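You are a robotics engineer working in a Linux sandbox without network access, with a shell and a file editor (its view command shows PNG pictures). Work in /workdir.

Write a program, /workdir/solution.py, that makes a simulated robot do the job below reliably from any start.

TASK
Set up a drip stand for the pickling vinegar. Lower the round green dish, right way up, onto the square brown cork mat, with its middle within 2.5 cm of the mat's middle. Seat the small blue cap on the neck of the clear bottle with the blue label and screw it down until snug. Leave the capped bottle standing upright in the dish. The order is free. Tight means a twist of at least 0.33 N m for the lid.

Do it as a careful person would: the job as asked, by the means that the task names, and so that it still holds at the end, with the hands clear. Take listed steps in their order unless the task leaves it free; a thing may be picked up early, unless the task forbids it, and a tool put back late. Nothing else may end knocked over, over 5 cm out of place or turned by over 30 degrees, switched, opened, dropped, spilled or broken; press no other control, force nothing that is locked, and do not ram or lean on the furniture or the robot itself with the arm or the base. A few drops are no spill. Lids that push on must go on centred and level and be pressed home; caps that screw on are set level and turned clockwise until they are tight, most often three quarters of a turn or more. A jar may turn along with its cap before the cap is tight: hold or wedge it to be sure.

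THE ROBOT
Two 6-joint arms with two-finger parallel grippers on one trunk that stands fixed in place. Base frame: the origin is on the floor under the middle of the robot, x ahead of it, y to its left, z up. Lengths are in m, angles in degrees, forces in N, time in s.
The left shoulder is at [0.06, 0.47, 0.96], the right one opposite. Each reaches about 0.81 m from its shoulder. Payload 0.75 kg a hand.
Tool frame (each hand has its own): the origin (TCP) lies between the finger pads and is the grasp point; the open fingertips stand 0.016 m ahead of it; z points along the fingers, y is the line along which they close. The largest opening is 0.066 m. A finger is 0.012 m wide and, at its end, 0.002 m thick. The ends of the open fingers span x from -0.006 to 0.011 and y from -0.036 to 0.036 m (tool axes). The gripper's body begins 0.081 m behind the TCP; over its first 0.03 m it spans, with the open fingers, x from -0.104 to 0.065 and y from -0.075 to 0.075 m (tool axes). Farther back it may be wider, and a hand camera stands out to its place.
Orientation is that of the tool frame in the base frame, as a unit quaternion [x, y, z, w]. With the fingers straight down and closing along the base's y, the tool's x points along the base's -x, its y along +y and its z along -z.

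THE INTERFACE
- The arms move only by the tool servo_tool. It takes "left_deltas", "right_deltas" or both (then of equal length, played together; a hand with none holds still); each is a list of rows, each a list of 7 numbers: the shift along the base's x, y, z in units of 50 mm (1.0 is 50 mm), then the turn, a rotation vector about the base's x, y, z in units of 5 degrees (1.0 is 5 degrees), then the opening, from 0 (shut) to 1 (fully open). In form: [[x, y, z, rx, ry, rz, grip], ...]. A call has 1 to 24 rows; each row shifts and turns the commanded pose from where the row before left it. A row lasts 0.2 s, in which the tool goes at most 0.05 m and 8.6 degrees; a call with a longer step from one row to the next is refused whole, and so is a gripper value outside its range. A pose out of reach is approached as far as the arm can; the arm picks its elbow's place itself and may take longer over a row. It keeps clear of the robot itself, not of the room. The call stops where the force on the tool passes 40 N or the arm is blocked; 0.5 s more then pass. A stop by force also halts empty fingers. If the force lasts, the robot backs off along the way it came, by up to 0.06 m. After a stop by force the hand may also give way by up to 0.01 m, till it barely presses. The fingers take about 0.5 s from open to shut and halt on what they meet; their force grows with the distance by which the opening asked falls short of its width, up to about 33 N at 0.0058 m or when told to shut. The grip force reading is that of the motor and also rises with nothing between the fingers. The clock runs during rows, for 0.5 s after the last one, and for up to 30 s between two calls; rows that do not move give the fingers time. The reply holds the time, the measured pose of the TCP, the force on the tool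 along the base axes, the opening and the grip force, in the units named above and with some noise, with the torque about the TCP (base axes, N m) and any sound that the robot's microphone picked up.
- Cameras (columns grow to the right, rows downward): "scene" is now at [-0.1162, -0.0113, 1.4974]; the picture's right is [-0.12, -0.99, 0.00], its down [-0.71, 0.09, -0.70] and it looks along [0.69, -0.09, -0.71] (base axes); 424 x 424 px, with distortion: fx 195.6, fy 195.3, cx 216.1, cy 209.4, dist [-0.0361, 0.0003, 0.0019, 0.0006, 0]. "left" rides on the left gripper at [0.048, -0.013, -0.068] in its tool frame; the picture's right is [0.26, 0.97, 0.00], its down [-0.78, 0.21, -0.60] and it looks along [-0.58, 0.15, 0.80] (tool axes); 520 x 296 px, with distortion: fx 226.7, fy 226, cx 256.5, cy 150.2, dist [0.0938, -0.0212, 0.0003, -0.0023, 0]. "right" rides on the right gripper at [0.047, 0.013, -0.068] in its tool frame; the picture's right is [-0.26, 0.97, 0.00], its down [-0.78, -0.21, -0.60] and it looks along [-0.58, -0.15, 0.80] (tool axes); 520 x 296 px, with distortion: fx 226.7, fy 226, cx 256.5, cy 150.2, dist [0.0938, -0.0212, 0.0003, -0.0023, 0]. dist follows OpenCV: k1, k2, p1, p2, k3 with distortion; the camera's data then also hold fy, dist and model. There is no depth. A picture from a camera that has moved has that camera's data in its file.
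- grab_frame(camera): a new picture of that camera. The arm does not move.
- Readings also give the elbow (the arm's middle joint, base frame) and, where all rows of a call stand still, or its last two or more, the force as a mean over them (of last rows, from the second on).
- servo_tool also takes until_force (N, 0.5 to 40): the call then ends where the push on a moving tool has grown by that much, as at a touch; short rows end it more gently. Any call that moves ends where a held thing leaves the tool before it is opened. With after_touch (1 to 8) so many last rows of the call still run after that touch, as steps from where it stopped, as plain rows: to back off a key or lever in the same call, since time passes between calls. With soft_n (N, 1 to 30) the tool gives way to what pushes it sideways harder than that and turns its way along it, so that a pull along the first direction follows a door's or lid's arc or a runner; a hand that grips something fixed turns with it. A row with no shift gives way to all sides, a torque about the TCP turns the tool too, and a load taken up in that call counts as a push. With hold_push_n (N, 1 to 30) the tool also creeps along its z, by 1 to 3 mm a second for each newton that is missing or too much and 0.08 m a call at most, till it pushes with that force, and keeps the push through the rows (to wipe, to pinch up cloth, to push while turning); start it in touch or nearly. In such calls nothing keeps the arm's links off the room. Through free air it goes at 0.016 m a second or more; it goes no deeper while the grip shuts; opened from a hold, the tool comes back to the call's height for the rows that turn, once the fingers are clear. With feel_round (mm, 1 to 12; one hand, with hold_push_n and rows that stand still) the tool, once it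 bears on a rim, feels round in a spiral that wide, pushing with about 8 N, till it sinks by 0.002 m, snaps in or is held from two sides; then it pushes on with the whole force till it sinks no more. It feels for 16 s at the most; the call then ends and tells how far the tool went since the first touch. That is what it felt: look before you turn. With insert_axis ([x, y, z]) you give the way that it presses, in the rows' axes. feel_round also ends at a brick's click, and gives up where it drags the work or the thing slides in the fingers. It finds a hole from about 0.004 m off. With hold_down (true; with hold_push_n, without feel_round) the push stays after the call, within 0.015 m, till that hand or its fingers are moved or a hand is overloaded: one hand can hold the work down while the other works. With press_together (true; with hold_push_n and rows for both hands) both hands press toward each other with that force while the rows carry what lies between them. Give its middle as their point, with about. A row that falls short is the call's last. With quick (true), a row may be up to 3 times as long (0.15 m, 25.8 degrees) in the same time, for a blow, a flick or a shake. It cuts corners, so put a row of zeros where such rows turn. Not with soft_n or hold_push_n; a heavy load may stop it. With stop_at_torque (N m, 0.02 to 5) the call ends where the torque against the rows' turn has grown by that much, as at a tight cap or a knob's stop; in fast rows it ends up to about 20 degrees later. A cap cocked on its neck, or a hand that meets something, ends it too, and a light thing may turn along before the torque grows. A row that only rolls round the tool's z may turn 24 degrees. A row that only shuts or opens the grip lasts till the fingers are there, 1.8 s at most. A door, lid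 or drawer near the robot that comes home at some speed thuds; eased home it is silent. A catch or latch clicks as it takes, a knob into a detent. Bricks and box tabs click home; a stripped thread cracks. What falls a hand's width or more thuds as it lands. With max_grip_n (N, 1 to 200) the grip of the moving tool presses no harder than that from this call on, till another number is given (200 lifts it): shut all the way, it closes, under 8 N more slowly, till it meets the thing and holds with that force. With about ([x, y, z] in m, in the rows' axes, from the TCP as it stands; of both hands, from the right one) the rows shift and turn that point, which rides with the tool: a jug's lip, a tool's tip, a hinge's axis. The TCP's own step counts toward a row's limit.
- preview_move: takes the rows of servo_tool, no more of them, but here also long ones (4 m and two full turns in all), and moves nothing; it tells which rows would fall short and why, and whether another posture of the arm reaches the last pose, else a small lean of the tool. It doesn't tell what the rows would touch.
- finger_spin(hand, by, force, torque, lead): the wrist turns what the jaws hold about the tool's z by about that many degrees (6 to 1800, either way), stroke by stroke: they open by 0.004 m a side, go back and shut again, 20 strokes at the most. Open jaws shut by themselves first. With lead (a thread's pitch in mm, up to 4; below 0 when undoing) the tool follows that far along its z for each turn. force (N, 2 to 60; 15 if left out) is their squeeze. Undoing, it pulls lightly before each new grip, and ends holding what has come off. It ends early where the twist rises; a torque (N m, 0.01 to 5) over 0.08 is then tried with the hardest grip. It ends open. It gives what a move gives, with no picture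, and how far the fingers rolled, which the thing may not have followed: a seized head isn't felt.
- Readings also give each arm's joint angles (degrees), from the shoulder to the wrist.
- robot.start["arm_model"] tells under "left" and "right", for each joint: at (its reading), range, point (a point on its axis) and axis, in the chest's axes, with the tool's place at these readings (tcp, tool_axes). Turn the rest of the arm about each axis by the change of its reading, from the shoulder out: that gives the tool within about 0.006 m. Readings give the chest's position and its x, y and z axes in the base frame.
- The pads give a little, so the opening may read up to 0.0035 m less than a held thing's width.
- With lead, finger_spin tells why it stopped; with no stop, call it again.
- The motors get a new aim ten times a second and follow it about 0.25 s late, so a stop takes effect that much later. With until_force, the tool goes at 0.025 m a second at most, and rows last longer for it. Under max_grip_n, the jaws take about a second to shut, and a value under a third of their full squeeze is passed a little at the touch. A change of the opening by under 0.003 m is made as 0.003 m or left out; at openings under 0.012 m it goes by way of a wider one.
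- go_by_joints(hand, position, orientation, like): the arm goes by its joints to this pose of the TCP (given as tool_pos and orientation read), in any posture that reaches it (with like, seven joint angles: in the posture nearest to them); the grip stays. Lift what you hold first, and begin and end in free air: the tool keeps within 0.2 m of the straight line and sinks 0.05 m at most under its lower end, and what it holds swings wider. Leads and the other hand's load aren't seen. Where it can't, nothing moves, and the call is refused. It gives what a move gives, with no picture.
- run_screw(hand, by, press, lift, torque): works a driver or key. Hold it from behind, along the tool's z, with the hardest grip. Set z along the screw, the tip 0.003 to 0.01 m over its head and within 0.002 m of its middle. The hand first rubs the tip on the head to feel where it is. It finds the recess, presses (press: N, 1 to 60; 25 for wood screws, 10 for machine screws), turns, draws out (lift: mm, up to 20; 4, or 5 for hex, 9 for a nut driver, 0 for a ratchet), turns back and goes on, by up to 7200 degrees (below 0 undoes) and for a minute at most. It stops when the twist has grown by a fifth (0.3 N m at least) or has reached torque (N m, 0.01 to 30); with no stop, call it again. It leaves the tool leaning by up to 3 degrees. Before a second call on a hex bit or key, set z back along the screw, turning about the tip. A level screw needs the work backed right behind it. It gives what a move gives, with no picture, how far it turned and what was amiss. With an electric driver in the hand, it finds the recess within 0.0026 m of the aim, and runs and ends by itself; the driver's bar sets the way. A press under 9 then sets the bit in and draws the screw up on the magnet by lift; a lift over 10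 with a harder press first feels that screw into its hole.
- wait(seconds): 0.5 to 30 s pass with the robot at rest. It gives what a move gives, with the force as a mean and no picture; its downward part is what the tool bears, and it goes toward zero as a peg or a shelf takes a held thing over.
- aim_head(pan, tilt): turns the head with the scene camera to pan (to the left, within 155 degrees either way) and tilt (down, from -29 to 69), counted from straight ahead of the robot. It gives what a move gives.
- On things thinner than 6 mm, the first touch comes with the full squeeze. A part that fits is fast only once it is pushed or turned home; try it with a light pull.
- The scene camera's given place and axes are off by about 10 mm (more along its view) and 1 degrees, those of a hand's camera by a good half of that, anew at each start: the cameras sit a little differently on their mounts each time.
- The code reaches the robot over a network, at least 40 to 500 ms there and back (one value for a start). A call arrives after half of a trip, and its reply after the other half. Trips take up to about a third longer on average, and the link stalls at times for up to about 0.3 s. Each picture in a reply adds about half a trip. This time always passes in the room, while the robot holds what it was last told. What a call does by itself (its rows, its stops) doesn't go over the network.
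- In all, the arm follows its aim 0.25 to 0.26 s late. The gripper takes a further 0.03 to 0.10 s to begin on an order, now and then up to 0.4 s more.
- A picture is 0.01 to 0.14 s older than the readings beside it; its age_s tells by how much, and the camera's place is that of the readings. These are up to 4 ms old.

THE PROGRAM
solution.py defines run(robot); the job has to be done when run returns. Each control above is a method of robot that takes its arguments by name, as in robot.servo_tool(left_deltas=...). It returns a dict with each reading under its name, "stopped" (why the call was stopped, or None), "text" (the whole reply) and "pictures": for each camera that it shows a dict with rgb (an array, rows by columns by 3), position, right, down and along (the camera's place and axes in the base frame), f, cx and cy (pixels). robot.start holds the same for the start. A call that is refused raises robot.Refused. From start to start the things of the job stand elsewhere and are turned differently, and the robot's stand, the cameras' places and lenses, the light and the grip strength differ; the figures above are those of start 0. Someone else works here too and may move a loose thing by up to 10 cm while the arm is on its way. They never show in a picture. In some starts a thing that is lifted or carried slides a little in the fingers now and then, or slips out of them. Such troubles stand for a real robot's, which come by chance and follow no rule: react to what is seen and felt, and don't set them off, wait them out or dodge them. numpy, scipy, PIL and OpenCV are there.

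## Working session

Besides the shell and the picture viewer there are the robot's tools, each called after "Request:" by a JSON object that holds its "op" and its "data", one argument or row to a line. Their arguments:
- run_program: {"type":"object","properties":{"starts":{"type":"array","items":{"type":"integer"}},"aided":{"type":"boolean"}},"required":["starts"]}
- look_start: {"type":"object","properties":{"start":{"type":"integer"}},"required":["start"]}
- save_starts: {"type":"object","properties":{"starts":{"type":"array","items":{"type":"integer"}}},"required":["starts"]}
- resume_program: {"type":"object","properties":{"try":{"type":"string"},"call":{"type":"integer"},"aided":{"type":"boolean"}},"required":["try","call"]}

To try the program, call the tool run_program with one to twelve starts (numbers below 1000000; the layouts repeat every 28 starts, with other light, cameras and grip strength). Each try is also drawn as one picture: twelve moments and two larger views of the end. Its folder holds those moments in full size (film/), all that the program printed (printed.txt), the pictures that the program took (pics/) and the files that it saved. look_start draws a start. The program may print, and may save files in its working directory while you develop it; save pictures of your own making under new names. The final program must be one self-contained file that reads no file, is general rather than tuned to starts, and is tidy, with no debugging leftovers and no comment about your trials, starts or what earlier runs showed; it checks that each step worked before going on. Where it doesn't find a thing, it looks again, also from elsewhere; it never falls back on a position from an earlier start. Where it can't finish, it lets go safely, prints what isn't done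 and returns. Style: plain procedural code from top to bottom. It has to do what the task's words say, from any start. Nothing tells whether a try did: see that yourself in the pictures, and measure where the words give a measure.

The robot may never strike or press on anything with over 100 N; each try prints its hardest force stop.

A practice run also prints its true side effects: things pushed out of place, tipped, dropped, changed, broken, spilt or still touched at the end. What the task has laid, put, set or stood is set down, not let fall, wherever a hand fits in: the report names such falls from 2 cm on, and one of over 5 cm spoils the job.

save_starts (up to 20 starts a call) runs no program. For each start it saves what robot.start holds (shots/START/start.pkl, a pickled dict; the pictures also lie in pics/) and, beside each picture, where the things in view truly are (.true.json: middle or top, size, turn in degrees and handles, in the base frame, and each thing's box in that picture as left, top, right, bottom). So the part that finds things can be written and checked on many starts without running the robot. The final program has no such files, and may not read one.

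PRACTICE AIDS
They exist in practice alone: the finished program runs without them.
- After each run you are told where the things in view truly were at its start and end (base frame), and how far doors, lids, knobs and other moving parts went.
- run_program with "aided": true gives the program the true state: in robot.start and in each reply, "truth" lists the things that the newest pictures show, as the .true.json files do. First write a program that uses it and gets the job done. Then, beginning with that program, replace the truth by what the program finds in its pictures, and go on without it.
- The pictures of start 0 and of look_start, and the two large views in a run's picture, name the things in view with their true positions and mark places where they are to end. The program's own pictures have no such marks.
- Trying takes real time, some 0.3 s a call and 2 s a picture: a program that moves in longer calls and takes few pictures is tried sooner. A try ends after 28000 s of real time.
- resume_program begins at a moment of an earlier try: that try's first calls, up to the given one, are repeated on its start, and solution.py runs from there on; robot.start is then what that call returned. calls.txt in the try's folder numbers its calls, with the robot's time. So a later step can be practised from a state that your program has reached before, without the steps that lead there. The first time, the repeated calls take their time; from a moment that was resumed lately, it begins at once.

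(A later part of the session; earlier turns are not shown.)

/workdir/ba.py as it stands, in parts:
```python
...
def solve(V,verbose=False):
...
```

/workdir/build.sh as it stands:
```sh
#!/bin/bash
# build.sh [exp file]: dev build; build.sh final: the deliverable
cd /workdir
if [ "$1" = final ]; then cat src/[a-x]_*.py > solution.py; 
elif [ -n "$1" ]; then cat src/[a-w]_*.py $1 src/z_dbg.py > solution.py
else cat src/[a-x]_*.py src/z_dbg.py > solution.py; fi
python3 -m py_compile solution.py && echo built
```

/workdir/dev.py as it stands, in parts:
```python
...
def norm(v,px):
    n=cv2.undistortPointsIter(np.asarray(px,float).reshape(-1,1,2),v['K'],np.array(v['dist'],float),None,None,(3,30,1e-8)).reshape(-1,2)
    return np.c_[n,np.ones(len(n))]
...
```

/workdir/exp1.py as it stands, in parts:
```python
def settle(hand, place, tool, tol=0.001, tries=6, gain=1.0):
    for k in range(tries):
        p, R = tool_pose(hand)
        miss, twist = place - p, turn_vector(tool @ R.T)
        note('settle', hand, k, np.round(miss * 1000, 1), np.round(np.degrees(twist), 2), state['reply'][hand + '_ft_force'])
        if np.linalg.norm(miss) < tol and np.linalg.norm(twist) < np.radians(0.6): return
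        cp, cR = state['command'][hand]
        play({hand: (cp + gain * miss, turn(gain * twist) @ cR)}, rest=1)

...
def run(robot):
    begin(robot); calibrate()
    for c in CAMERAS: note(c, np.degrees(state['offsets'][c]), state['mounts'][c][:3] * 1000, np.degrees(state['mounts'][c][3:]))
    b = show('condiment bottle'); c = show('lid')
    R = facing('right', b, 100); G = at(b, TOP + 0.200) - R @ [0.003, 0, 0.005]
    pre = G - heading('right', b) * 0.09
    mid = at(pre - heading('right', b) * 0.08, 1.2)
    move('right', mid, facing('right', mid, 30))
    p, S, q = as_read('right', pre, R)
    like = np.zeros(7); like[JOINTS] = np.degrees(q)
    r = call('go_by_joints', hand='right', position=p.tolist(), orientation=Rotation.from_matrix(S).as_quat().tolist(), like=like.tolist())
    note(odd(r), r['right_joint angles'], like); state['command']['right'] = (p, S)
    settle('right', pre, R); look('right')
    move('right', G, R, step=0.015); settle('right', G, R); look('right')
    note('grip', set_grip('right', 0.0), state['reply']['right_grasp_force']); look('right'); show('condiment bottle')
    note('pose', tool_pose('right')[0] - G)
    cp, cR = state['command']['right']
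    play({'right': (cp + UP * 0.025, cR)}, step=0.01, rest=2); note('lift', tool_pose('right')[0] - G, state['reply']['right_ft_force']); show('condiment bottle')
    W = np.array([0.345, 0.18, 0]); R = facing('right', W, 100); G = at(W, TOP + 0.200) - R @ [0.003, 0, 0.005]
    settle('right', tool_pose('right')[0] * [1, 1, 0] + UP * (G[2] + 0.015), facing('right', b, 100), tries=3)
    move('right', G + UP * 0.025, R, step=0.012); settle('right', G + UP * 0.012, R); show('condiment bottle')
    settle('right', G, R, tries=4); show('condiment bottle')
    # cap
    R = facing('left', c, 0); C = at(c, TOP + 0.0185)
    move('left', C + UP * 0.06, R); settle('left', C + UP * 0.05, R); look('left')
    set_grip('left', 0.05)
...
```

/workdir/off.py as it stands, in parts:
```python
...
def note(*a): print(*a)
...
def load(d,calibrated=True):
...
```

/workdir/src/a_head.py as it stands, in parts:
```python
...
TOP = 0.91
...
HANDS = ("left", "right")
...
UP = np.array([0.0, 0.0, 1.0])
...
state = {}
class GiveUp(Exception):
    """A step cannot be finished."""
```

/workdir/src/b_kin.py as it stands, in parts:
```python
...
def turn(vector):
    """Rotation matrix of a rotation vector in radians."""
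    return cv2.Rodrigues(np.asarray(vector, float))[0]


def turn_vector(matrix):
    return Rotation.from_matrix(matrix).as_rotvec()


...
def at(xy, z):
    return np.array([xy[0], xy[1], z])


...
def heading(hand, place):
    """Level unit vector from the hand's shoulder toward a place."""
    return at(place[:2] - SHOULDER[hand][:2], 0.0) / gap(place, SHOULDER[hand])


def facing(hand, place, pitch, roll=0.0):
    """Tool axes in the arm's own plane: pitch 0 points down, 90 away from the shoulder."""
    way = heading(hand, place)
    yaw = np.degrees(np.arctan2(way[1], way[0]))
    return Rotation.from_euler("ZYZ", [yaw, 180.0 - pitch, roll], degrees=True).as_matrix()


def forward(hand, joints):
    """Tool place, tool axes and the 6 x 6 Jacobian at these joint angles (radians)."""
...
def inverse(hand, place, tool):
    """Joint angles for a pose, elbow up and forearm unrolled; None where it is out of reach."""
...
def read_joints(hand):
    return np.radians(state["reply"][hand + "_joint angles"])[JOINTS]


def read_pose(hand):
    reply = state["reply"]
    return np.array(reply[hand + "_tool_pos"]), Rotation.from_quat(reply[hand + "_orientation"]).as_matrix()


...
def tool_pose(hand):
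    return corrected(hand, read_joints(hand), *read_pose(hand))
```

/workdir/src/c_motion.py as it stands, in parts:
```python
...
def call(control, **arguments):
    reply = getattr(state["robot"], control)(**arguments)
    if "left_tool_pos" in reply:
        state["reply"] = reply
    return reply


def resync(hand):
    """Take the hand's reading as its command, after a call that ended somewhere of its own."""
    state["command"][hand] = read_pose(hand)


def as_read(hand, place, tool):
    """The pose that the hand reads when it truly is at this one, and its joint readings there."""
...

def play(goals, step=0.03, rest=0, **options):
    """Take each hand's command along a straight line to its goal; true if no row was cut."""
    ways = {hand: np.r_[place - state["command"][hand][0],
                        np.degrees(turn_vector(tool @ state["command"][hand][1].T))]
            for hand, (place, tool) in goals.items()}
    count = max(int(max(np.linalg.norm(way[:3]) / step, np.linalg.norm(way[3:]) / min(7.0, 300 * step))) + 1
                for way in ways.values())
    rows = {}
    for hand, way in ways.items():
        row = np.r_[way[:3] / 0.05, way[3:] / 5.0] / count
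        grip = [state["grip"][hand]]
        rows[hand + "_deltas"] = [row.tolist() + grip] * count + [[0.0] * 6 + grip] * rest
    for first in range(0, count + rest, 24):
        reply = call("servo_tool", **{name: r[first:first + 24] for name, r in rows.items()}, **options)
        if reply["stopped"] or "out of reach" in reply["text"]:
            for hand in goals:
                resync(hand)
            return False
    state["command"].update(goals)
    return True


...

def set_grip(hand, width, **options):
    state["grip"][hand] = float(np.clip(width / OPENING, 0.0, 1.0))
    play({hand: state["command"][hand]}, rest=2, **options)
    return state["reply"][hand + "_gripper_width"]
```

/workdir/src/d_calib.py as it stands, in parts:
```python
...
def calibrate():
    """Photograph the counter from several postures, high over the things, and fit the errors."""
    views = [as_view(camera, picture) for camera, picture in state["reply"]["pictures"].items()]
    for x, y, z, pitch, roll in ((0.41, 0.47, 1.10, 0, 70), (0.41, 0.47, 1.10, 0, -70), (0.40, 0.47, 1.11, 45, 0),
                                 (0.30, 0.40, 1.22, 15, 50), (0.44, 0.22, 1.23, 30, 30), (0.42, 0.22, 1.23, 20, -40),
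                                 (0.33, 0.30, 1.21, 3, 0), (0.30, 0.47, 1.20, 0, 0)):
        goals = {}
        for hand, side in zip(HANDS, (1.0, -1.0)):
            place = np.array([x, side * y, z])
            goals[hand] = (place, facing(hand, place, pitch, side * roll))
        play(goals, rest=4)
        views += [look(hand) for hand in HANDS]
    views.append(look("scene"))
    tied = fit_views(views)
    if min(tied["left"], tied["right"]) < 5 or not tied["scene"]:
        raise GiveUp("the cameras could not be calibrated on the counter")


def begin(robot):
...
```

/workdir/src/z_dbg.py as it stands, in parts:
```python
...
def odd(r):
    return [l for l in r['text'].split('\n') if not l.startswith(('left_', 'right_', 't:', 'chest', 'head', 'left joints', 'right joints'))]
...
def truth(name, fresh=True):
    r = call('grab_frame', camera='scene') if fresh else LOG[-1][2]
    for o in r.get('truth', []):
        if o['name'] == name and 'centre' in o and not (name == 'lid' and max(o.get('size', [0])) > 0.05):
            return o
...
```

```bash
cd /workdir; cat $(ls -d runs/* | tail -1)/notes.txt
```

```text
[26] left [ 0.1862  0.1886  0.072  -1.9321  0.5664  1.5407] [ 3.4776  1.7456 11.7865] [ 0.2134 -0.0545 -0.1024]
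[26] right [-0.1332 -0.0408 -0.181   1.6212 -0.6084  0.8162] [  5.0717  -2.5062 -10.2906] [0.1573 0.0629 0.0348]
[26] scene [0. 0. 0. 0. 0. 0.] [-6.0741  2.3357  7.5975] [ 0.1392 -1.3884  0.1599]
[27] condiment bottle [0.382, 0.153, 1.026] tilt 0 yaw 132.0 [0.91, 1.143]
[28] lid [0.37, 0.32, 0.919] tilt 0 yaw -90.0 [0.91, 0.928]
[29] Traceback (most recent call last):
  File "solution.py", line 453, in run
    _run(Spy(robot))
    ~~~~^^^^^^^^^^^^
  File "solution.py", line 404, in run
    r = call('go_by_joints', hand='right', position=p.tolist(), orientation=Rotation.from_matrix(S).as_quat().tolist(), like=like.tolist())
  File "solution.py", line 132, in call
    reply = getattr(state["robot"], control)(**arguments)
  File "solution.py", line 437, in f
    r = getattr(self.robot, name)(**kw); LOG.append((name, kw, r)); return r
    return self._answer()
           ~~~~~~~~~~~~^^
Refused: it found no way there; nothing moved
```

```bash
cd /workdir; python3 - <<'E'
s=open('src/c_motion.py').read()
a=s.index("def play("); b=s.index("def set_grip")
s=s[:a]+'''def row_count(start, end, step):
    shift, twist = np.linalg.norm(end[0] - start[0]), np.linalg.norm(turn_vector(end[1] @ start[1].T))
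    return int(max(shift / step, np.degrees(twist) / min(7.0, 300 * step))) + 1


def line(start, end, step):
    """The poses after start on the straight way to end."""
    count, twist = row_count(start, end, step), turn_vector(end[1] @ start[1].T)
    return [(start[0] + (end[0] - start[0]) * k / count, turn(twist * k / count) @ start[1])
            for k in range(1, count + 1)]


def play(paths, step=0.03, rest=0, **options):
    """Take each hand's command through its poses; true if no row was cut short."""
    rows = {}
    for hand, path in paths.items():
        poses = [state["command"][hand]]
        for pose in path:
            poses += line(poses[-1], pose, step)
        rows[hand] = [np.r_[(b[0] - a[0]) / 0.05, np.degrees(turn_vector(b[1] @ a[1].T)) / 5.0]
                      for a, b in zip(poses, poses[1:])]
    count = max(map(len, rows.values())) + rest
    rows = {hand + "_deltas": [row.tolist() + [state["grip"][hand]] for row in (r + [np.zeros(6)] * count)[:count]]
            for hand, r in rows.items()}
    for first in range(0, count, 24):
        reply = call("servo_tool", **{name: r[first:first + 24] for name, r in rows.items()}, **options)
        if reply["stopped"] or "out of reach" in reply["text"]:
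            for hand in paths:
                resync(hand)
            return False
    state["command"].update({hand: path[-1] for hand, path in paths.items()})
    return True


def move(hand, place, tool, step=0.03, **options):
    return play({hand: [as_read(hand, place, tool)[:2]]}, step, **options)


def swing(hand, place, tool):
    """Go by evenly turning joints, which takes the wrist smoothly through its straight posture."""
    goal = as_read(hand, place, tool)[2]
    for _ in range(3):
        start = inverse(hand, *state["command"][hand])
        start = read_joints(hand) if start is None else start
        count = int(np.degrees(np.abs(goal - start).max()) / 5.0) + 1
        if play({hand: [forward(hand, start + (goal - start) * k / count)[:2] for k in range(1, count + 1)]}, 0.04):
            return
    raise GiveUp(f"the {hand} arm is stuck")


'''+s[b:].replace('{hand: state["command"][hand]}','{hand: [state["command"][hand]]}')
open('src/c_motion.py','w').write(s)
s=open('src/d_calib.py').read()
s=s.replace("goals[hand] = (place, facing(hand, place, pitch, side * roll))","goals[hand] = [(place, facing(hand, place, pitch, side * roll))]")
open('src/d_calib.py','w').write(s)
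s=open('exp1.py').read()
a=s.index("    p, S, q = as_read"); b=s.index("    settle('right', pre")
s=s[:a]+"    swing('right', pre, R); note(state['reply']['right_joint angles'], odd(state['reply']))\n"+s[b:]
s=s.replace("{hand: (cp + gain * miss, turn(gain * twist) @ cR)}","{hand: [(cp + gain * miss, turn(gain * twist) @ cR)]}").replace("{'right': (cp + UP * 0.025, cR)}","{'right': [(cp + UP * 0.025, cR)]}")
open('exp1.py','w').write(s)
E
./build.sh exp1.py
```

```text
built
```

Request:
{"op": "run_program", "data": {
  "starts": [12],
  "aided": true
}}

```text
start 12: the program ran to its end; ended at 117 s after 97 calls; force stops 0; side effects: vinegar bottle is still touched; vinegar bottle/cap is still touched; picture: runs/006_start12/film.png
truly, at the start (base frame, m): nut dish middle [0.385, -0.245, 0.93], turned 155.0 degrees; cork trivet middle [0.426, -0.049, 0.913], turned 90.0 degrees; condiment bottle middle [0.382, 0.153, 1.026], turned 132.0 degrees; nut dish top [0.385, -0.245, 0.914], turned 155.0 degrees; apple ring middle [0.31, -0.53, 0.913], turned -90.0 degrees; apple ring middle [0.385, -0.53, 0.913], turned -90.0 degrees; lid middle [0.37, 0.32, 0.919], turned -90.0 degrees; apple ring middle [0.46, -0.53, 0.913], turned -90.0 degrees; popping corn cup middle [0.34, 0.7, 0.94], turned -90.0 degrees; lid middle [0.63, -0.485, 0.999], turned -90.0 degrees; screw-top jelly jar middle [0.63, -0.485, 0.956], turned -90.0 degrees; popper switch middle [0.463, 0.78, 0.954], turned to 0.0 degrees (shut 0.0, open 60.0); pint canning jar middle [0.6, -0.255, 0.971], turned -90.0 degrees; dehydrator top tray middle [0.597, -0.76, 1.077], slid to 0.0 (shut 0.0, open 0.19); popper hood middle [0.548, 0.819, 1.169], turned to -0.0 degrees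 (shut 0.0, open 100.0); jar cabinet right drawer middle [0.462, 0.474, 0.755], slid to 0.0 (shut 0.0, open 0.368)
truly, at the end (base frame, m): nut dish middle [0.385, -0.245, 0.93], turned 155.0 degrees; cork trivet middle [0.426, -0.049, 0.913], turned 90.0 degrees; condiment bottle middle [0.343, 0.179, 1.036], turned 138.0 degrees; lid middle [0.342, 0.178, 1.161], turned -96.0 degrees; tongs middle [0.586, -0.039, 0.925], turned -80.0 degrees; window cabinet left drawer middle [0.463, -0.056, 0.756], slid to 0.0 (shut 0.0, open 0.368)
truly, parts that move: popper switch turns from 0 (shut) to 60 (open) degrees: 0 at the start, 0 to 0 on the way, 0 at the end; dehydrator top tray slides from 0 (shut) to 190 (open) mm: 0 at the start, 0 to 0 on the way, 0 at the end; popper hood turns from 0 (shut) to 100 (open) degrees: -0 at the start, -0 to -0 on the way, -0 at the end; jar cabinet right drawer slides from 0 (shut) to 368 (open) mm: 0 at the start, 0 to 0 on the way, 0 at the end; window cabinet right drawer slides from 0 (shut) to 368 (open) mm: 0 at the start, 0 to 0 on the way, 0 at the end; blind slat turns from 0 (shut) to 72 (open) degrees: 0 at the start, 0 to 0 on the way, 0 at the end; blind slat turns from 0 (shut) to 72 (open) degrees: 0 at the start, 0 to 0 on the way, 0 at the end; blind slat turns from 0 (shut) to 72 (open) degrees: 0 at the start, 0 to 0 on the way, 0 at the end
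```

```bash
cd /workdir; cat $(ls -d runs/* | tail -1)/notes.txt
```

```text
[26] left [ 0.1602  0.1888  0.0877 -1.958   0.5262  1.5367] [ 3.3907  1.8775 11.7767] [ 0.2356 -0.0608 -0.1118]
[26] right [-0.0958 -0.0128 -0.1949  1.6196 -0.6429  0.8303] [  5.0719  -2.407  -10.1856] [0.1622 0.0736 0.0372]
[26] scene [0. 0. 0. 0. 0. 0.] [-6.1619  2.3222  7.7914] [ 0.1505 -1.4014  0.1483]
[27] condiment bottle [0.382, 0.153, 1.026] tilt 0 yaw 132.0 [0.91, 1.143]
[28] lid [0.37, 0.32, 0.919] tilt 0 yaw -90.0 [0.91, 0.928]
[31] [62.7, 20.0, 0.0, 102.2, -1.5, -38.8, -1.0] []
[31] settle right 0 [-3.1 -4.3 23.4] [ 2.22 -1.14  0.06] [9.2, 15.3, -3.0]
[32] settle right 1 [ 1.3 -0.1  0.8] [ 0.09  0.05 -0.21] [4.4, 8.0, -5.8]
[33] settle right 2 [ 1.3 -0.1  0.5] [ 0.09  0.05 -0.21] [0.9, 3.1, -8.0]
[34] settle right 3 [-0.5  0.8 -0.1] [-0.33 -0.43  0.26] [1.7, 4.2, -5.1]
[36] settle right 0 [1.  1.2 9.7] [ 0.71 -0.44 -0.08] [-9.5, -17.7, -1.4]
[37] settle right 1 [-1.5 -1.4  0.9] [-0.07  0.06 -0.26] [-10.7, -18.7, -1.1]
[38] settle right 2 [-3.4 -0.7  1.5] [ 0.11 -0.15  0.21] [-3.3, -6.2, -0.8]
[39] settle right 3 [-0.9 -1.3  4.6] [ 0.45 -0.24  0.34] [7.1, 11.3, 2.5]
[40] settle right 4 [ 1.2 -1.8  6.5] [ 0.51 -0.27 -0.2 ] [6.4, 13.1, 0.6]
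[41] settle right 5 [ 1.4 -1.6  6.3] [ 0.39 -0.05 -0.23] [6.3, 16.2, -3.1]
[44] grip 0.0258 30.7
[46] condiment bottle [0.383, 0.152, 1.027] tilt 1 yaw 132.0 [0.91, 1.144]
[46] pose [-0.0001 -0.0001 -0.0035]
[47] lift [ 0.0018  0.004  -0.0016] [-1.4, -3.4, -10.9]
[48] condiment bottle [0.384, 0.154, 1.028] tilt 2 yaw 133.0 [0.911, 1.146]
[48] settle right 0 [ 0.   0.  16.6] [ 2.46 -1.2  -0.11] [-1.4, -3.4, -10.9]
[49] settle right 1 [-0.7 -0.8  2.3] [ 0.64 -0.39 -0.23] [-1.6, -1.2, -12.6]
[50] settle right 2 [-2.2  0.2 -1.8] [-0.21  0.29  0.48] [-0.9, -1.4, -12.7]
[52] settle right 0 [-2.7 -2.7 12.9] [ 2.33 -1.11 -0.08] [-10.2, -23.6, -7.4]
[53] settle right 1 [-1.5 -3.   7.5] [ 0.96 -0.2   0.14] [-6.7, -16.6, -6.7]
[54] settle right 2 [-0.6 -2.7  5. ] [ 0.17 -0.3  -0.05] [5.7, 10.8, -4.7]
[55] settle right 3 [-0.6 -2.   9.2] [ 0.58 -0.33  0.02] [10.4, 21.2, -5.2]
[56] settle right 4 [-0.4 -1.9  8.9] [ 0.62 -0.09 -0.05] [7.5, 17.3, -9.3]
[57] settle right 5 [-0.4 -1.9  8.7] [ 0.71 -0.25  0.03] [7.8, 15.0, -15.0]
[59] condiment bottle [0.348, 0.181, 1.035] tilt 1 yaw 136.0 [0.917, 1.152]
[59] settle right 0 [-0.5 -1.9 -3.8] [ 0.7  -0.25  0.16] [4.1, 6.1, -16.8]
[60] settle right 1 [ 0.8 -0.9 -7.3] [-0.5   0.17 -0.3 ] [14.4, 36.3, -10.5]
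[61] settle right 2 [-0.4  1.  -1.9] [-0.24  0.02  0.14] [11.9, 28.6, -10.1]
[62] settle right 3 [-0.5  1.6 -2.3] [-0.44  0.17  0.26] [12.9, 28.9, -9.6]
[64] condiment bottle [0.347, 0.18, 1.033] tilt 2 yaw 137.0 [0.915, 1.151]
[65] settle left 0 [ -0.3  -0.8 -12.6] [ 0.25  0.37 -0.71] [0.5, 0.4, 5.5]
[66] settle left 1 [-0.5  1.3  0.5] [ 0.04 -0.06  0.17] [1.7, 0.1, 6.8]
[67] settle left 2 [-0.3  1.3  0.9] [ 0.04 -0.06  0.31] [2.2, -1.3, 5.3]
[68] settle left 3 [0.3 1.  1.6] [-0.12 -0.26  0.42] [4.0, -3.1, 4.4]
[69] settle left 4 [ 1.  -0.9  3.9] [-0.29 -0.45  0.18] [6.3, -3.2, 2.1]
[70] settle left 5 [ 0.7 -1.7  4. ] [-0.26 -0.34 -0.15] [0.2, -1.2, -3.2]
[74] settle left 0 [  0.4  -1.  -11.3] [ 0.26  0.46 -0.28] [1.8, -0.9, 7.9]
[75] settle left 1 [ 0.2 -0.7 -1.6] [ 0.25  0.33 -0.  ] [1.9, 0.6, 6.5]
[76] settle left 2 [ 0.9 -0.5  3.3] [-0.05 -0.42  0.01] [-9.4, 4.7, -0.1]
[77] settle left 3 [ 1.5 -0.7  3.1] [-0.21 -0.61 -0.11] [-11.1, 6.2, -2.7]
[78] settle left 4 [-0.1  0.1  0.9] [-0.16 -0.39  0.02] [-9.3, 5.5, -4.6]
[80] grip 0.0304 29.9
[82] lid [0.369, 0.317, 0.919] tilt 0 yaw -90.0 [0.91, 0.928]
[82] tcp [0.3703 0.3194 0.9278]
[84] lid [0.366, 0.319, 0.957] tilt 1 yaw -90.0 [0.948, 0.967]
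[84] tcp [0.3675 0.3212 0.9657]
[87] reach True []
[87] settle left 0 [-1.4  0.7 -8.4] [ 0.18 -0.06 -0.72] [-13.8, 16.6, -18.4]
[88] settle left 1 [-2.   2.3 -2. ] [0.29 0.27 0.01] [14.7, -13.1, 24.9]
[89] settle left 2 [ 1.1  0.5 -0.7] [0.19 0.07 0.39] [15.7, -15.5, 26.0]
[90] settle left 3 [ 1.2  0.3 -0.5] [ 0.14 -0.04  0.39] [7.4, -9.0, 13.9]
[91] settle left 4 [ 1.1 -0.2 -0.4] [-0.11 -0.06  0.39] [-3.8, 3.5, -0.2]
[92] settle left 5 [ 1.1 -0.3 -0.3] [-0.11 -0.05 -0.23] [5.1, -6.0, 12.3]
[96] lid [0.342, 0.178, 1.161] tilt 0 yaw -96.0 [1.151, 1.17]
[97] condiment bottle [0.343, 0.179, 1.036] tilt 2 yaw 138.0 [0.917, 1.154]
[97] tcp [0.3443 0.1802 1.1699]
```

```bash
cd /workdir; cat > t8.py <<'E'
from off import *
d=sys.argv[1]; L,V=load(d)
def ik(h,p,R,q):
    for _ in range(30):
        P,A,J=forward(h,q); m=np.r_[p-P,turn_vector(R@A.T)]
        q=q+np.linalg.solve(J.T@J+1e-6*np.eye(6),J.T@m)
    return q
state['reply']=L[0][2]; cmd={h:list(read_pose(h)) for h in HANDS}; prev={h:read_joints(h) for h in HANDS}
out={h:[] for h in HANDS}
for k,(n,kw,r) in enumerate(L):
    if 'left_tool_pos' not in r: continue
    state['reply']=r
    for h in HANDS:
        if h+'_deltas' in kw:
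            for row in kw[h+'_deltas']: cmd[h][0]=cmd[h][0]+np.array(row[:3])*0.05; cmd[h][1]=turn(np.radians(np.array(row[3:6])*5))@cmd[h][1]
            q=ik(h,*read_pose(h),read_joints(h)); qc=ik(h,*cmd[h],q); J=forward(h,q)[2]
            tau=J.T@np.r_[r[h+'_ft_force'],r[h+'_moment']]
            f=lambda x,w=5,p=1:' '.join(f'{v:{w}.{p}f}' for v in x)
            out[h].append(f"{k:3d} {r['t']:5.1f} |{f(np.degrees(q-prev[h]))} |{f(np.degrees(qc-q),5,2)} |{f(tau,4,1)}"); prev[h]=q
for h in sys.argv[2:]: print(h,'moved | cmd-q | torque'); print('\n'.join(out[h]))
E
python3 t8.py runs/006_start12 right left
```

```text
right moved | cmd-q | torque
  1   3.6 | -0.3  18.1  -6.8   0.5 -11.0 -69.9 | 0.31 -0.25  0.03 -0.46 -0.51  0.05 | 0.3  0.1  1.1  0.2  1.1  0.0
  4   9.3 |  0.3   0.0   0.0  -0.6  -0.3 139.9 |-0.02 -0.29  0.03  0.25 -0.19  0.12 |-0.1  0.2  2.0 -0.1  1.0 -0.0
  5  10.1 |  0.0   0.0   0.0   0.0   0.0   0.0 |-0.02 -0.29  0.03  0.25 -0.19  0.12 |-0.2  0.2  1.8 -0.1  0.9 -0.0
  8  14.3 |  0.3 -28.4  35.8  -0.2 -52.0 -69.1 |-0.34 -1.05  0.27  0.45 -0.03 -0.77 | 0.7 -0.7 -4.3  0.2 -2.1 -0.1
 11  18.2 | 15.3   6.8 -37.2   0.9  59.9 -50.9 | 0.61  0.24 -0.67 -0.53  0.20  0.12 |-0.2  0.9  4.0 -0.1  1.8  0.0
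 14  21.6 | 17.2  30.5 -30.2   0.1 -14.4  19.4 | 0.53 -0.54 -0.25 -0.64 -0.36  0.68 |-0.4  2.8  6.2 -0.1  4.8 -0.0
 17  25.3 |  2.0   6.6 -13.4  -0.8  16.0  70.9 |-0.08 -0.28 -0.25  0.26  0.12 -0.21 |-0.4  3.7  6.3 -0.2  4.8 -0.1
 20  28.2 | -2.8 -14.7  22.5   0.4   9.9 -40.1 | 0.15 -2.04  1.53 -0.17 -0.53 -0.08 | 0.2  0.1 -2.6  0.2 -2.4  0.0
 23  31.2 |-31.6 -14.8  17.4   0.1  -0.1   0.8 |-0.48 -1.33  0.89 -0.26 -0.01 -0.83 | 0.3 -0.2 -3.7  0.3 -2.5  0.0
 29  49.6 | 62.4  37.6 -42.2  -2.0 -24.1  -1.3 |-0.09  0.68 -1.85  0.17  0.33 -0.39 |-1.1  4.1  6.7 -0.4  5.4  0.1
 30  55.0 | -0.2  -1.8  57.9   0.2 -116.6  -0.4 | 0.10 -2.17  0.15 -0.04 -0.64 -0.01 |-0.5  3.8 -1.7  0.0  0.5 -0.1
 31  56.4 |  0.0  -0.7   7.7  -0.1 -14.9   0.0 | 0.08 -2.05 -0.03  0.03 -0.42 -0.01 |-0.7  4.5 -0.7  0.1  1.4 -0.0
 32  57.5 |  0.1  -2.1   0.2  -0.2  -0.5   0.1 | 0.02 -1.92 -0.41  0.28 -0.22 -0.17 |-0.2  4.8  1.5  0.0  1.3 -0.0
 33  58.5 |  0.0  -0.0  -0.0  -0.0   0.1   0.0 |-0.04 -1.86 -0.57  0.53 -0.17 -0.31 | 0.3  5.0  2.9 -0.0  1.3  0.1
 34  59.5 | -0.0   0.0  -0.0   0.9  -0.1  -0.1 |-0.09 -1.81 -0.70 -0.08 -0.00 -0.31 | 0.3  4.1  2.1 -0.1  1.5 -0.0
 36  61.7 | -0.0  15.9 -25.3  -0.7  10.3   0.2 |-0.01 -0.09 -1.23  0.12  0.49 -0.18 | 0.3 -2.1  1.9  0.0 -0.6  0.1
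 37  62.7 | -0.2   0.4  -1.8  -0.8   0.5   0.7 | 0.18 -0.54 -0.66  1.02  0.47 -1.02 | 0.6 -2.7  1.7 -0.0 -0.8  0.0
 38  63.7 | -0.0  -0.0  -0.0   0.9   0.3  -0.8 | 0.39 -1.01 -0.02  1.04  0.13 -1.13 | 0.1 -0.8  0.5 -0.0 -0.4 -0.0
 39  64.7 |  0.3  -0.0   0.4   0.9  -0.1  -1.0 | 0.28 -1.45  0.18  0.11 -0.13 -0.24 |-0.8  0.3 -2.1  0.1 -0.0 -0.1
 40  65.7 |  0.0  -0.0   0.3  -1.1  -0.3   1.0 | 0.15 -1.89  0.01  0.24 -0.12 -0.37 | 0.1  1.9 -1.2 -0.0  0.5  0.0
 41  66.8 | -0.0   0.0   0.1  -0.1  -0.3  -0.0 | 0.02 -2.32 -0.24  0.49  0.20 -0.47 | 1.1  4.6  0.2 -0.1  1.1  0.1
 42  67.8 | -0.1  -0.3   0.1   0.4   0.2  -0.2 | 0.01 -2.42 -0.56  0.37  0.29 -0.33 | 1.3  6.0  1.6 -0.2  1.4 -0.0
 44  69.5 | -0.0  -0.1   0.0  -0.2   0.1   0.1 | 0.02 -2.36 -0.61  0.55  0.24 -0.43 |-0.1  0.7 -1.4 -0.0 -0.2 -0.1
 47  71.5 | -0.0  -0.0  -2.0  -0.3   4.4   0.3 | 0.04 -3.70 -1.27  0.65 -0.13 -0.54 |-0.2  6.7  5.2  0.0  1.7  0.0
 49  72.7 | -0.1  -0.0  -1.4  -0.4  -0.5   0.5 | 0.15 -3.54 -1.47  1.49 -0.83 -1.44 | 0.6  9.0  6.7 -0.2  2.9 -0.0
 50  73.7 |  0.1   0.0  -0.2   1.7  -1.0  -1.9 | 0.21 -3.66 -1.14  0.57 -0.72 -0.41 | 0.2  9.1  6.7 -0.1  2.9 -0.1
 51  74.7 |  0.1  -0.1   0.0  -0.5  -0.1   0.5 | 0.17 -3.77 -0.73  0.24 -0.57  0.04 | 0.2  8.8  4.4  0.0  2.4  0.1
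 52  76.5 |  3.4   1.6  -1.3  -1.1   2.7   1.2 | 0.18 -1.44 -0.83  0.62 -0.31 -0.68 |-0.0  1.1  4.9 -0.1  0.5 -0.0
 53  77.5 |  0.2   0.1  -0.2   0.9  -1.6  -1.2 | 0.16 -2.20 -0.35  0.39 -0.99 -0.29 |-0.3  2.5  4.8 -0.0  1.3 -0.0
 54  78.5 |  0.0  -0.1   0.1  -0.2  -0.7   0.6 | 0.11 -2.90  0.08  0.39 -0.98 -0.49 |-0.7  5.4  1.8  0.0  1.5 -0.1
 55  79.6 | -0.0  -0.0   0.6   0.1  -0.2  -0.2 | 0.06 -3.62 -0.05  0.19 -0.80 -0.38 |-0.8  7.7  1.6  0.0  2.2 -0.0
 56  80.6 | -0.0  -0.0   0.0  -0.3  -0.1   0.1 | 0.04 -4.24 -0.34  0.30 -0.50 -0.32 | 0.0  9.7  3.7 -0.0  2.7 -0.0
 57  81.6 |  0.0  -0.1  -0.0   0.3   0.2  -0.2 | 0.00 -4.78 -0.61  0.17 -0.43 -0.14 |-0.8 12.8  5.9  0.0  3.1 -0.0
 58  82.6 |  0.0  -0.0  -0.1   0.4   0.1  -0.4 |-0.09 -5.28 -0.87 -0.37 -0.42  0.44 |-0.9 13.3  8.1  0.0  3.9 -0.1
 60  83.8 | -0.1  -0.1   0.3  -1.1  -1.5   1.2 |-0.10 -5.19  0.02  0.37 -0.89 -0.31 | 0.7 14.0  3.4 -0.1  3.9 -0.0
 61  84.8 | -0.0  -0.0   0.9   0.8  -0.6  -0.8 |-0.08 -5.11  0.12  0.09 -0.82 -0.15 | 0.3 12.2  3.4 -0.1  3.4 -0.1
 62  85.8 |  0.0  -0.0   0.2   0.2  -0.4  -0.3 |-0.05 -4.89 -0.13 -0.42 -0.33  0.34 |-0.2 12.0  3.2 -0.0  3.4 -0.1
 63  86.8 | -0.0  -0.1  -0.0  -1.2   0.2   0.9 |-0.02 -4.62 -0.33  0.22 -0.07 -0.02 | 0.2 11.9  4.1 -0.0  2.9  0.0
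left moved | cmd-q | torque
  1   3.6 | -0.4  17.9  -6.5   0.8 -10.9 -70.0 | 0.33  0.08 -0.35 -0.75 -0.67 -0.13 | 0.1  0.6  4.7  0.2  3.3  0.0
  4   9.3 |  0.4  -0.0   0.1  -1.2  -0.6 140.1 |-0.16  0.10 -0.43  0.57 -0.07 -0.30 |-0.5  0.4  2.0 -0.3  1.3 -0.1
  5  10.1 |  0.0   0.0  -0.0   0.0   0.0   0.0 |-0.17  0.10 -0.41  0.57 -0.09 -0.31 |-0.6  0.5  2.0 -0.3  1.2 -0.0
  8  14.3 |  0.0 -28.4  35.7   0.3 -51.7 -69.9 |-0.18 -0.70 -0.10  0.24 -0.15 -0.40 |-0.2 -0.2 -3.9 -0.0 -2.0  0.0
 11  18.2 | 15.5   7.4 -38.2   0.9  59.8 -50.6 | 0.59 -0.03 -0.15 -0.73  0.13  0.17 |-0.3  1.0  4.3 -0.2  1.9  0.0
 14  21.6 | 17.3  29.7 -29.1  -0.2 -14.9  19.8 | 0.32 -0.00 -0.74 -0.48  0.06  0.32 | 0.1  2.4  6.0  0.1  4.9 -0.0
 17  25.3 |  1.9   6.8 -13.5  -1.2  16.1  69.9 |-0.18  0.10 -0.71  0.75  0.50  0.38 | 0.1  2.8  6.1 -0.0  5.0  0.0
 20  28.2 | -2.3 -14.5  23.0   0.8   9.2 -39.0 |-0.47 -1.90  0.61 -0.08  0.47 -0.65 |-0.4 -0.6 -4.5 -0.1 -3.6  0.0
 23  31.2 |-33.3 -15.2  17.5   0.0   0.5  -1.4 | 0.65 -0.76 -0.16 -0.12  0.35  0.71 | 0.0  0.3 -3.2  0.1 -2.6 -0.0
 65  89.6 | 26.1  13.9  25.3   1.9 -41.0  -0.3 | 0.18  0.42  0.01 -0.06  0.01 -0.52 |-0.2 -1.5 -1.3 -0.1  0.3  0.0
 66  90.7 |  0.3   1.1   1.2   0.0  -1.9  -0.6 | 0.05  0.20  0.16 -0.10  0.06 -0.52 |-0.3 -1.9 -1.9 -0.1  0.2  0.0
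 67  91.8 |  0.0  -0.0   0.1   0.0  -0.1  -0.1 |-0.09 -0.02  0.25 -0.17  0.16 -0.33 |-0.0 -1.7 -2.1  0.1 -0.4  0.1
 68  92.8 |  0.0   0.1   0.0  -0.1   0.1  -0.1 |-0.26 -0.32  0.29 -0.17  0.13 -0.08 | 0.3 -1.5 -2.7  0.2 -1.0  0.0
 69  93.8 | -0.2   0.0   0.4  -0.1  -0.2   0.1 |-0.23 -0.63 -0.11 -0.11  0.30  0.12 | 0.1 -0.3 -2.4  0.0 -1.1 -0.0
 70  94.8 | -0.1  -0.1   0.1  -0.0  -0.1   0.2 |-0.07 -0.85 -0.64 -0.03  0.61  0.11 | 0.4  1.2  0.8  0.0 -0.0 -0.1
 71  95.8 | -0.0  -0.1  -0.5   0.1   0.5   0.2 | 0.12 -0.99 -0.67 -0.05  0.39 -0.10 |-0.2  2.1  2.6 -0.3  0.1 -0.0
 73  97.4 |  0.1  -0.0  -0.1  -0.0   0.1   0.1 | 0.07 -0.97 -0.59 -0.05  0.30 -0.16 | 0.2  2.1  2.7 -0.0  0.2 -0.0
 74  99.2 |  0.0   1.8   5.5   0.0  -8.3  -0.1 | 0.14  0.71 -0.20 -0.04  0.01 -0.13 |-0.0 -2.3 -2.4  0.1  0.0  0.1
 75 100.2 | -0.0   0.9   0.9   0.1  -1.7  -0.3 | 0.25  0.91 -0.60 -0.10  0.52  0.03 |-0.5 -1.8 -1.8 -0.2  0.1  0.0
 76 101.2 |  0.1   0.8   0.0   0.1  -0.0   0.0 | 0.30  0.48 -0.82 -0.24  0.68  0.15 | 0.0  0.1  3.2 -0.1  1.8 -0.1
 77 102.3 |  0.0   0.0  -0.1  -0.1   0.3   0.2 | 0.32  0.19 -0.98 -0.30  0.56  0.09 |-0.2  0.8  4.4 -0.1  2.0 -0.0
 78 103.3 |  0.0  -0.0  -0.5  -0.1   0.2  -0.1 | 0.31 -0.08 -0.69 -0.31  0.26  0.12 |-0.3  1.5  4.3 -0.1  1.7  0.1
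 80 104.8 |  0.1  -0.0  -0.0  -0.0  -0.1   0.1 | 0.24 -0.06 -0.65 -0.28  0.32  0.04 |-0.1  0.1  1.6 -0.1  1.0 -0.0
 83 106.4 | -0.1  -2.4  -4.8  -0.0   8.6  -0.0 |-0.02 -1.27 -1.04  0.04  0.62 -0.04 | 0.1  2.8  1.8  0.1 -0.7  0.0
 86 108.9 |  0.0   1.9 -45.9   0.1  41.9   0.4 |-0.06  0.58 -1.29 -0.11  1.02 -0.49 | 0.3  1.9  5.2 -0.0  2.7  0.1
 87 110.5 | 19.5  15.2 -19.5   0.1   4.6   0.2 | 0.15  0.28 -1.24 -0.19  1.03 -0.66 |-0.8  2.4  5.4 -0.5  3.9  0.1
 88 111.5 |  0.2  -1.0   2.9  -0.2  -2.2  -0.6 | 0.13 -0.59  0.58 -0.24  0.51 -0.78 |-0.6 -5.7 -7.4 -0.1 -3.6  0.0
 89 112.6 |  0.1  -1.0   1.8   0.1  -0.6  -0.3 | 0.01 -0.39  0.42 -0.34  0.65 -0.56 |-0.3 -5.6 -8.1  0.0 -4.2  0.0
 90 113.6 | -0.0   0.0   0.1   0.0   0.0  -0.0 |-0.08 -0.21  0.24 -0.49  0.72 -0.32 | 0.3 -3.4 -4.7  0.2 -2.6  0.1
 91 114.6 |  0.0   0.1  -0.1  -0.2   0.2  -0.1 |-0.19 -0.12  0.18 -0.44  0.56 -0.02 | 0.2 -1.5 -0.2  0.2  0.5 -0.1
 92 115.6 | -0.0  -0.0   0.0  -0.0  -0.0   0.6 |-0.29 -0.01  0.09 -0.39  0.42 -0.33 | 0.2 -3.3 -3.7  0.1 -1.6 -0.0
 93 116.6 | -0.0  -0.0   0.0  -0.0  -0.1  -0.0 |-0.38  0.13 -0.04 -0.29  0.41 -0.61 | 0.3 -5.1 -6.0  0.4 -2.5  0.0
```

```bash
cd /workdir; cat > exp2.py <<'E'
def wave(amp, steps):
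    q0 = {h: inverse(h, *state['command'][h]) for h in HANDS}
    seq = np.r_[np.linspace(0, -1, steps + 1)[1:], np.linspace(-1, 1, 2 * steps + 1)[1:], np.linspace(1, -1, 2 * steps + 1)[1:], np.linspace(-1, 0, steps + 1)[1:]]
    for s in seq:
        paths = {h: [forward(h, q0[h] + np.radians(amp[h]) * s)[:2]] for h in HANDS}
        play(paths, rest=1)
        for h in HANDS: DATA.append((state['tag'], h, q0[h] + np.radians(amp[h]) * s, read_joints(h), state['reply']['t']))
DATA = []
def run(robot):
    begin(robot); calibrate(); state['data'] = DATA
    b = np.array(truth('condiment bottle')['centre'])
    R = facing('right', b, 100); G = at(b, TOP + 0.200) - R @ [0.003, 0, 0.005]
    pre = G - heading('right', b) * 0.09
    mid = at(pre - heading('right', b) * 0.08, 1.2)
    move('right', mid, facing('right', mid, 30))
    far = np.array([0.6, 0.0, 1.25]); swing('right', far, facing('right', far, 105))
    p = np.array([0.47, 0.47, 1.17]); swing('left', p, facing('left', p, 0))
    state['tag'] = 'free'; wave({'left': np.array([1.5, 2, -2, 1.5, -2, 1.5]), 'right': np.array([1.5, 3, -2, 1.5, -2, 1.5])}, 8)
    move('right', at(pre, 1.25), facing('right', pre, 100))
    move('right', pre + UP * 0.01, R); p, S = tool_pose('right'); c = state['command']['right']
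    play({'right': [(c[0] + (pre - p) * [0, 0, 1] + (G - pre) * 0.6, c[1])]}); p, S = tool_pose('right'); c = state['command']['right']
    play({'right': [(c[0] + (G - p), turn(turn_vector(R @ S.T)) @ c[1])]}); note(tool_pose('right')[0] - G)
    note(set_grip('right', 0)); move('right', G + UP * 0.14, facing('right', G, 103))
    p = np.array([0.42, 0.47, 1.0]); swing('left', p, facing('left', p, 0))
    state['tag'] = 'far'; wave({'left': np.array([1.5, 2, -2, 1.5, -2, 1.5]), 'right': np.array([1.5, 4, -2, 1.5, -2, 1.5])}, 10)
    p = np.array([0.39, -0.08, 1.22]); swing('right', p, facing('right', p, 103))
    p = np.array([0.55, 0.47, 1.15]); swing('left', p, facing('left', p, 50))
    state['tag'] = 'near'; wave({'left': np.array([1.5, 2, -2, 1.5, -2, 1.5]), 'right': np.array([1.5, 3, -2, 1.5, -2, 1.5])}, 8)
E
./build.sh exp2.py
cat > t9.py <<'E'
import pickle,sys,numpy as np,cv2
ims=[]
for d in sys.argv[1:]:
  D=pickle.load(open(d+'/state.pkl','rb'))['data']
  for tag in ('free','far','near'):
    for h in ('left','right'):
        c=np.degrees([x[2] for x in D if x[0]==tag and x[1]==h]); q=np.degrees([x[3] for x in D if x[0]==tag and x[1]==h])
        if not len(c): continue
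        row=[]
        for j in range(6):
            im=np.full((200,260,3),255,np.uint8); e=c[:,j]-q[:,j]; x=q[:,j]-q[:,j].mean()
            for g in range(-6,3): cv2.line(im,(0,50-g*25),(260,50-g*25),(220,220,220) if g else (0,0,255),1)
            P=np.c_[130+x*35,50-e*25].astype(int); cv2.polylines(im,[P],False,(150,0,0),1)
            for p in P: cv2.circle(im,tuple(p.tolist()),2,(0,0,0),-1)
            cv2.putText(im,f'{d[-2:]} {tag} {h} j{j} {q[:,j].mean():.0f}',(3,195),0,0.45,(0,120,0),1); row.append(im)
        ims.append(np.hstack(row))
cv2.imwrite('pics/a.png',np.vstack(ims))
E
```

```text
built
```

Request:
{"op": "run_program", "data": {
  "starts": [12],
  "aided": true
}}

```text
start 12: the program ran to its end; ended at 193 s after 148 calls; force stops 23, the hardest at 40 N; side effects: vinegar bottle is still touched; picture: runs/007_start12/film.png
truly, at the start (base frame, m): nut dish middle [0.385, -0.245, 0.93], turned 155.0 degrees; cork trivet middle [0.426, -0.049, 0.913], turned 90.0 degrees; condiment bottle middle [0.382, 0.153, 1.026], turned 132.0 degrees; nut dish top [0.385, -0.245, 0.914], turned 155.0 degrees; apple ring middle [0.31, -0.53, 0.913], turned -90.0 degrees; apple ring middle [0.385, -0.53, 0.913], turned -90.0 degrees; lid middle [0.37, 0.32, 0.919], turned -90.0 degrees; apple ring middle [0.46, -0.53, 0.913], turned -90.0 degrees; popping corn cup middle [0.34, 0.7, 0.94], turned -90.0 degrees; lid middle [0.63, -0.485, 0.999], turned -90.0 degrees; screw-top jelly jar middle [0.63, -0.485, 0.956], turned -90.0 degrees; popper switch middle [0.463, 0.78, 0.954], turned to 0.0 degrees (shut 0.0, open 60.0); pint canning jar middle [0.6, -0.255, 0.971], turned -90.0 degrees; dehydrator top tray middle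 [0.597, -0.76, 1.077], slid to 0.0 (shut 0.0, open 0.19); popper hood middle [0.548, 0.819, 1.169], turned to -0.0 degrees (shut 0.0, open 100.0); jar cabinet right drawer middle [0.462, 0.474, 0.755], slid to 0.0 (shut 0.0, open 0.368)
truly, at the end (base frame, m): nut dish middle [0.385, -0.245, 0.93], turned 155.0 degrees; cork trivet middle [0.426, -0.049, 0.913], turned 90.0 degrees; condiment bottle middle [0.415, 0.138, 1.027], turned 132.0 degrees; nut dish top [0.385, -0.245, 0.914], turned 155.0 degrees; lid middle [0.37, 0.32, 0.919], turned -90.0 degrees; jar cabinet right drawer middle [0.462, 0.474, 0.755], slid to 0.0 (shut 0.0, open 0.368); popping corn cup middle [0.34, 0.7, 0.94], turned -90.0 degrees; tongs middle [0.586, -0.039, 0.925], turned -80.0 degrees; popper switch middle [0.463, 0.78, 0.954], turned to 0.0 degrees (shut 0.0, open 60.0); hot air popcorn popper middle [0.549, 0.78, 1.02], turned -90.0 degrees; okra seed tin middle [0.75, 0.5, 0.92], turned -90.0 degrees; funnel middle [0.7, -0.055, 0.972], turned -90.0 degrees; popper hood middle [0.548, 0.819, 1.169], turned to -0.0 degrees (shut 0.0, open 100.0); window cabinet left drawer middle [0.463, -0.056, 0.756], slid to 0.0 (shut 0.0, open 0.368)
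truly, parts that move: popper switch turns from 0 (shut) to 60 (open) degrees: 0 at the start, 0 to 0 on the way, 0 at the end; dehydrator top tray slides from 0 (shut) to 190 (open) mm: 0 at the start, 0 to 0 on the way, 0 at the end; popper hood turns from 0 (shut) to 100 (open) degrees: -0 at the start, -0 to -0 on the way, -0 at the end; jar cabinet right drawer slides from 0 (shut) to 368 (open) mm: 0 at the start, 0 to 0 on the way, 0 at the end; window cabinet right drawer slides from 0 (shut) to 368 (open) mm: 0 at the start, 0 to 0 on the way, 0 at the end; blind slat turns from 0 (shut) to 72 (open) degrees: 0 at the start, 0 to 0 on the way, 0 at the end; blind slat turns from 0 (shut) to 72 (open) degrees: 0 at the start, 0 to 0 on the way, 0 at the end; blind slat turns from 0 (shut) to 72 (open) degrees: 0 at the start, 0 to 0 on the way, 0 at the end
Traceback (most recent call last):
  File "solution.py", line 461, in run
    _run(Spy(robot))
    ~~~~^^^^^^^^^^^^
  File "solution.py", line 431, in run
    p = np.array([0.39, -0.08, 1.22]); swing('right', p, facing('right', p, 103))
                                       ~~~~~^^^^^^^^^^^^^^^^^^^^^^^^^^^^^^^^^^^^^
  File "solution.py", line 199, in swing
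    raise GiveUp(f"the {hand} arm is stuck")
<run_path>.GiveUp: the right arm is stuck
```

```bash
cd /workdir; d=$(ls -d runs/* | tail -1); cat $d/notes.txt; python3 t9.py $d
```

```text
[82] [-0.0005  0.0011 -0.0036]
[83] 0.0256
[148] Traceback (most recent call last):
  File "solution.py", line 461, in run
    _run(Spy(robot))
    ~~~~^^^^^^^^^^^^
  File "solution.py", line 431, in run
    p = np.array([0.39, -0.08, 1.22]); swing('right', p, facing('right', p, 103))
                                       ~~~~~^^^^^^^^^^^^^^^^^^^^^^^^^^^^^^^^^^^^^
  File "solution.py", line 199, in swing
    raise GiveUp(f"the {hand} arm is stuck")
<run_path>.GiveUp: the right arm is stuck
```

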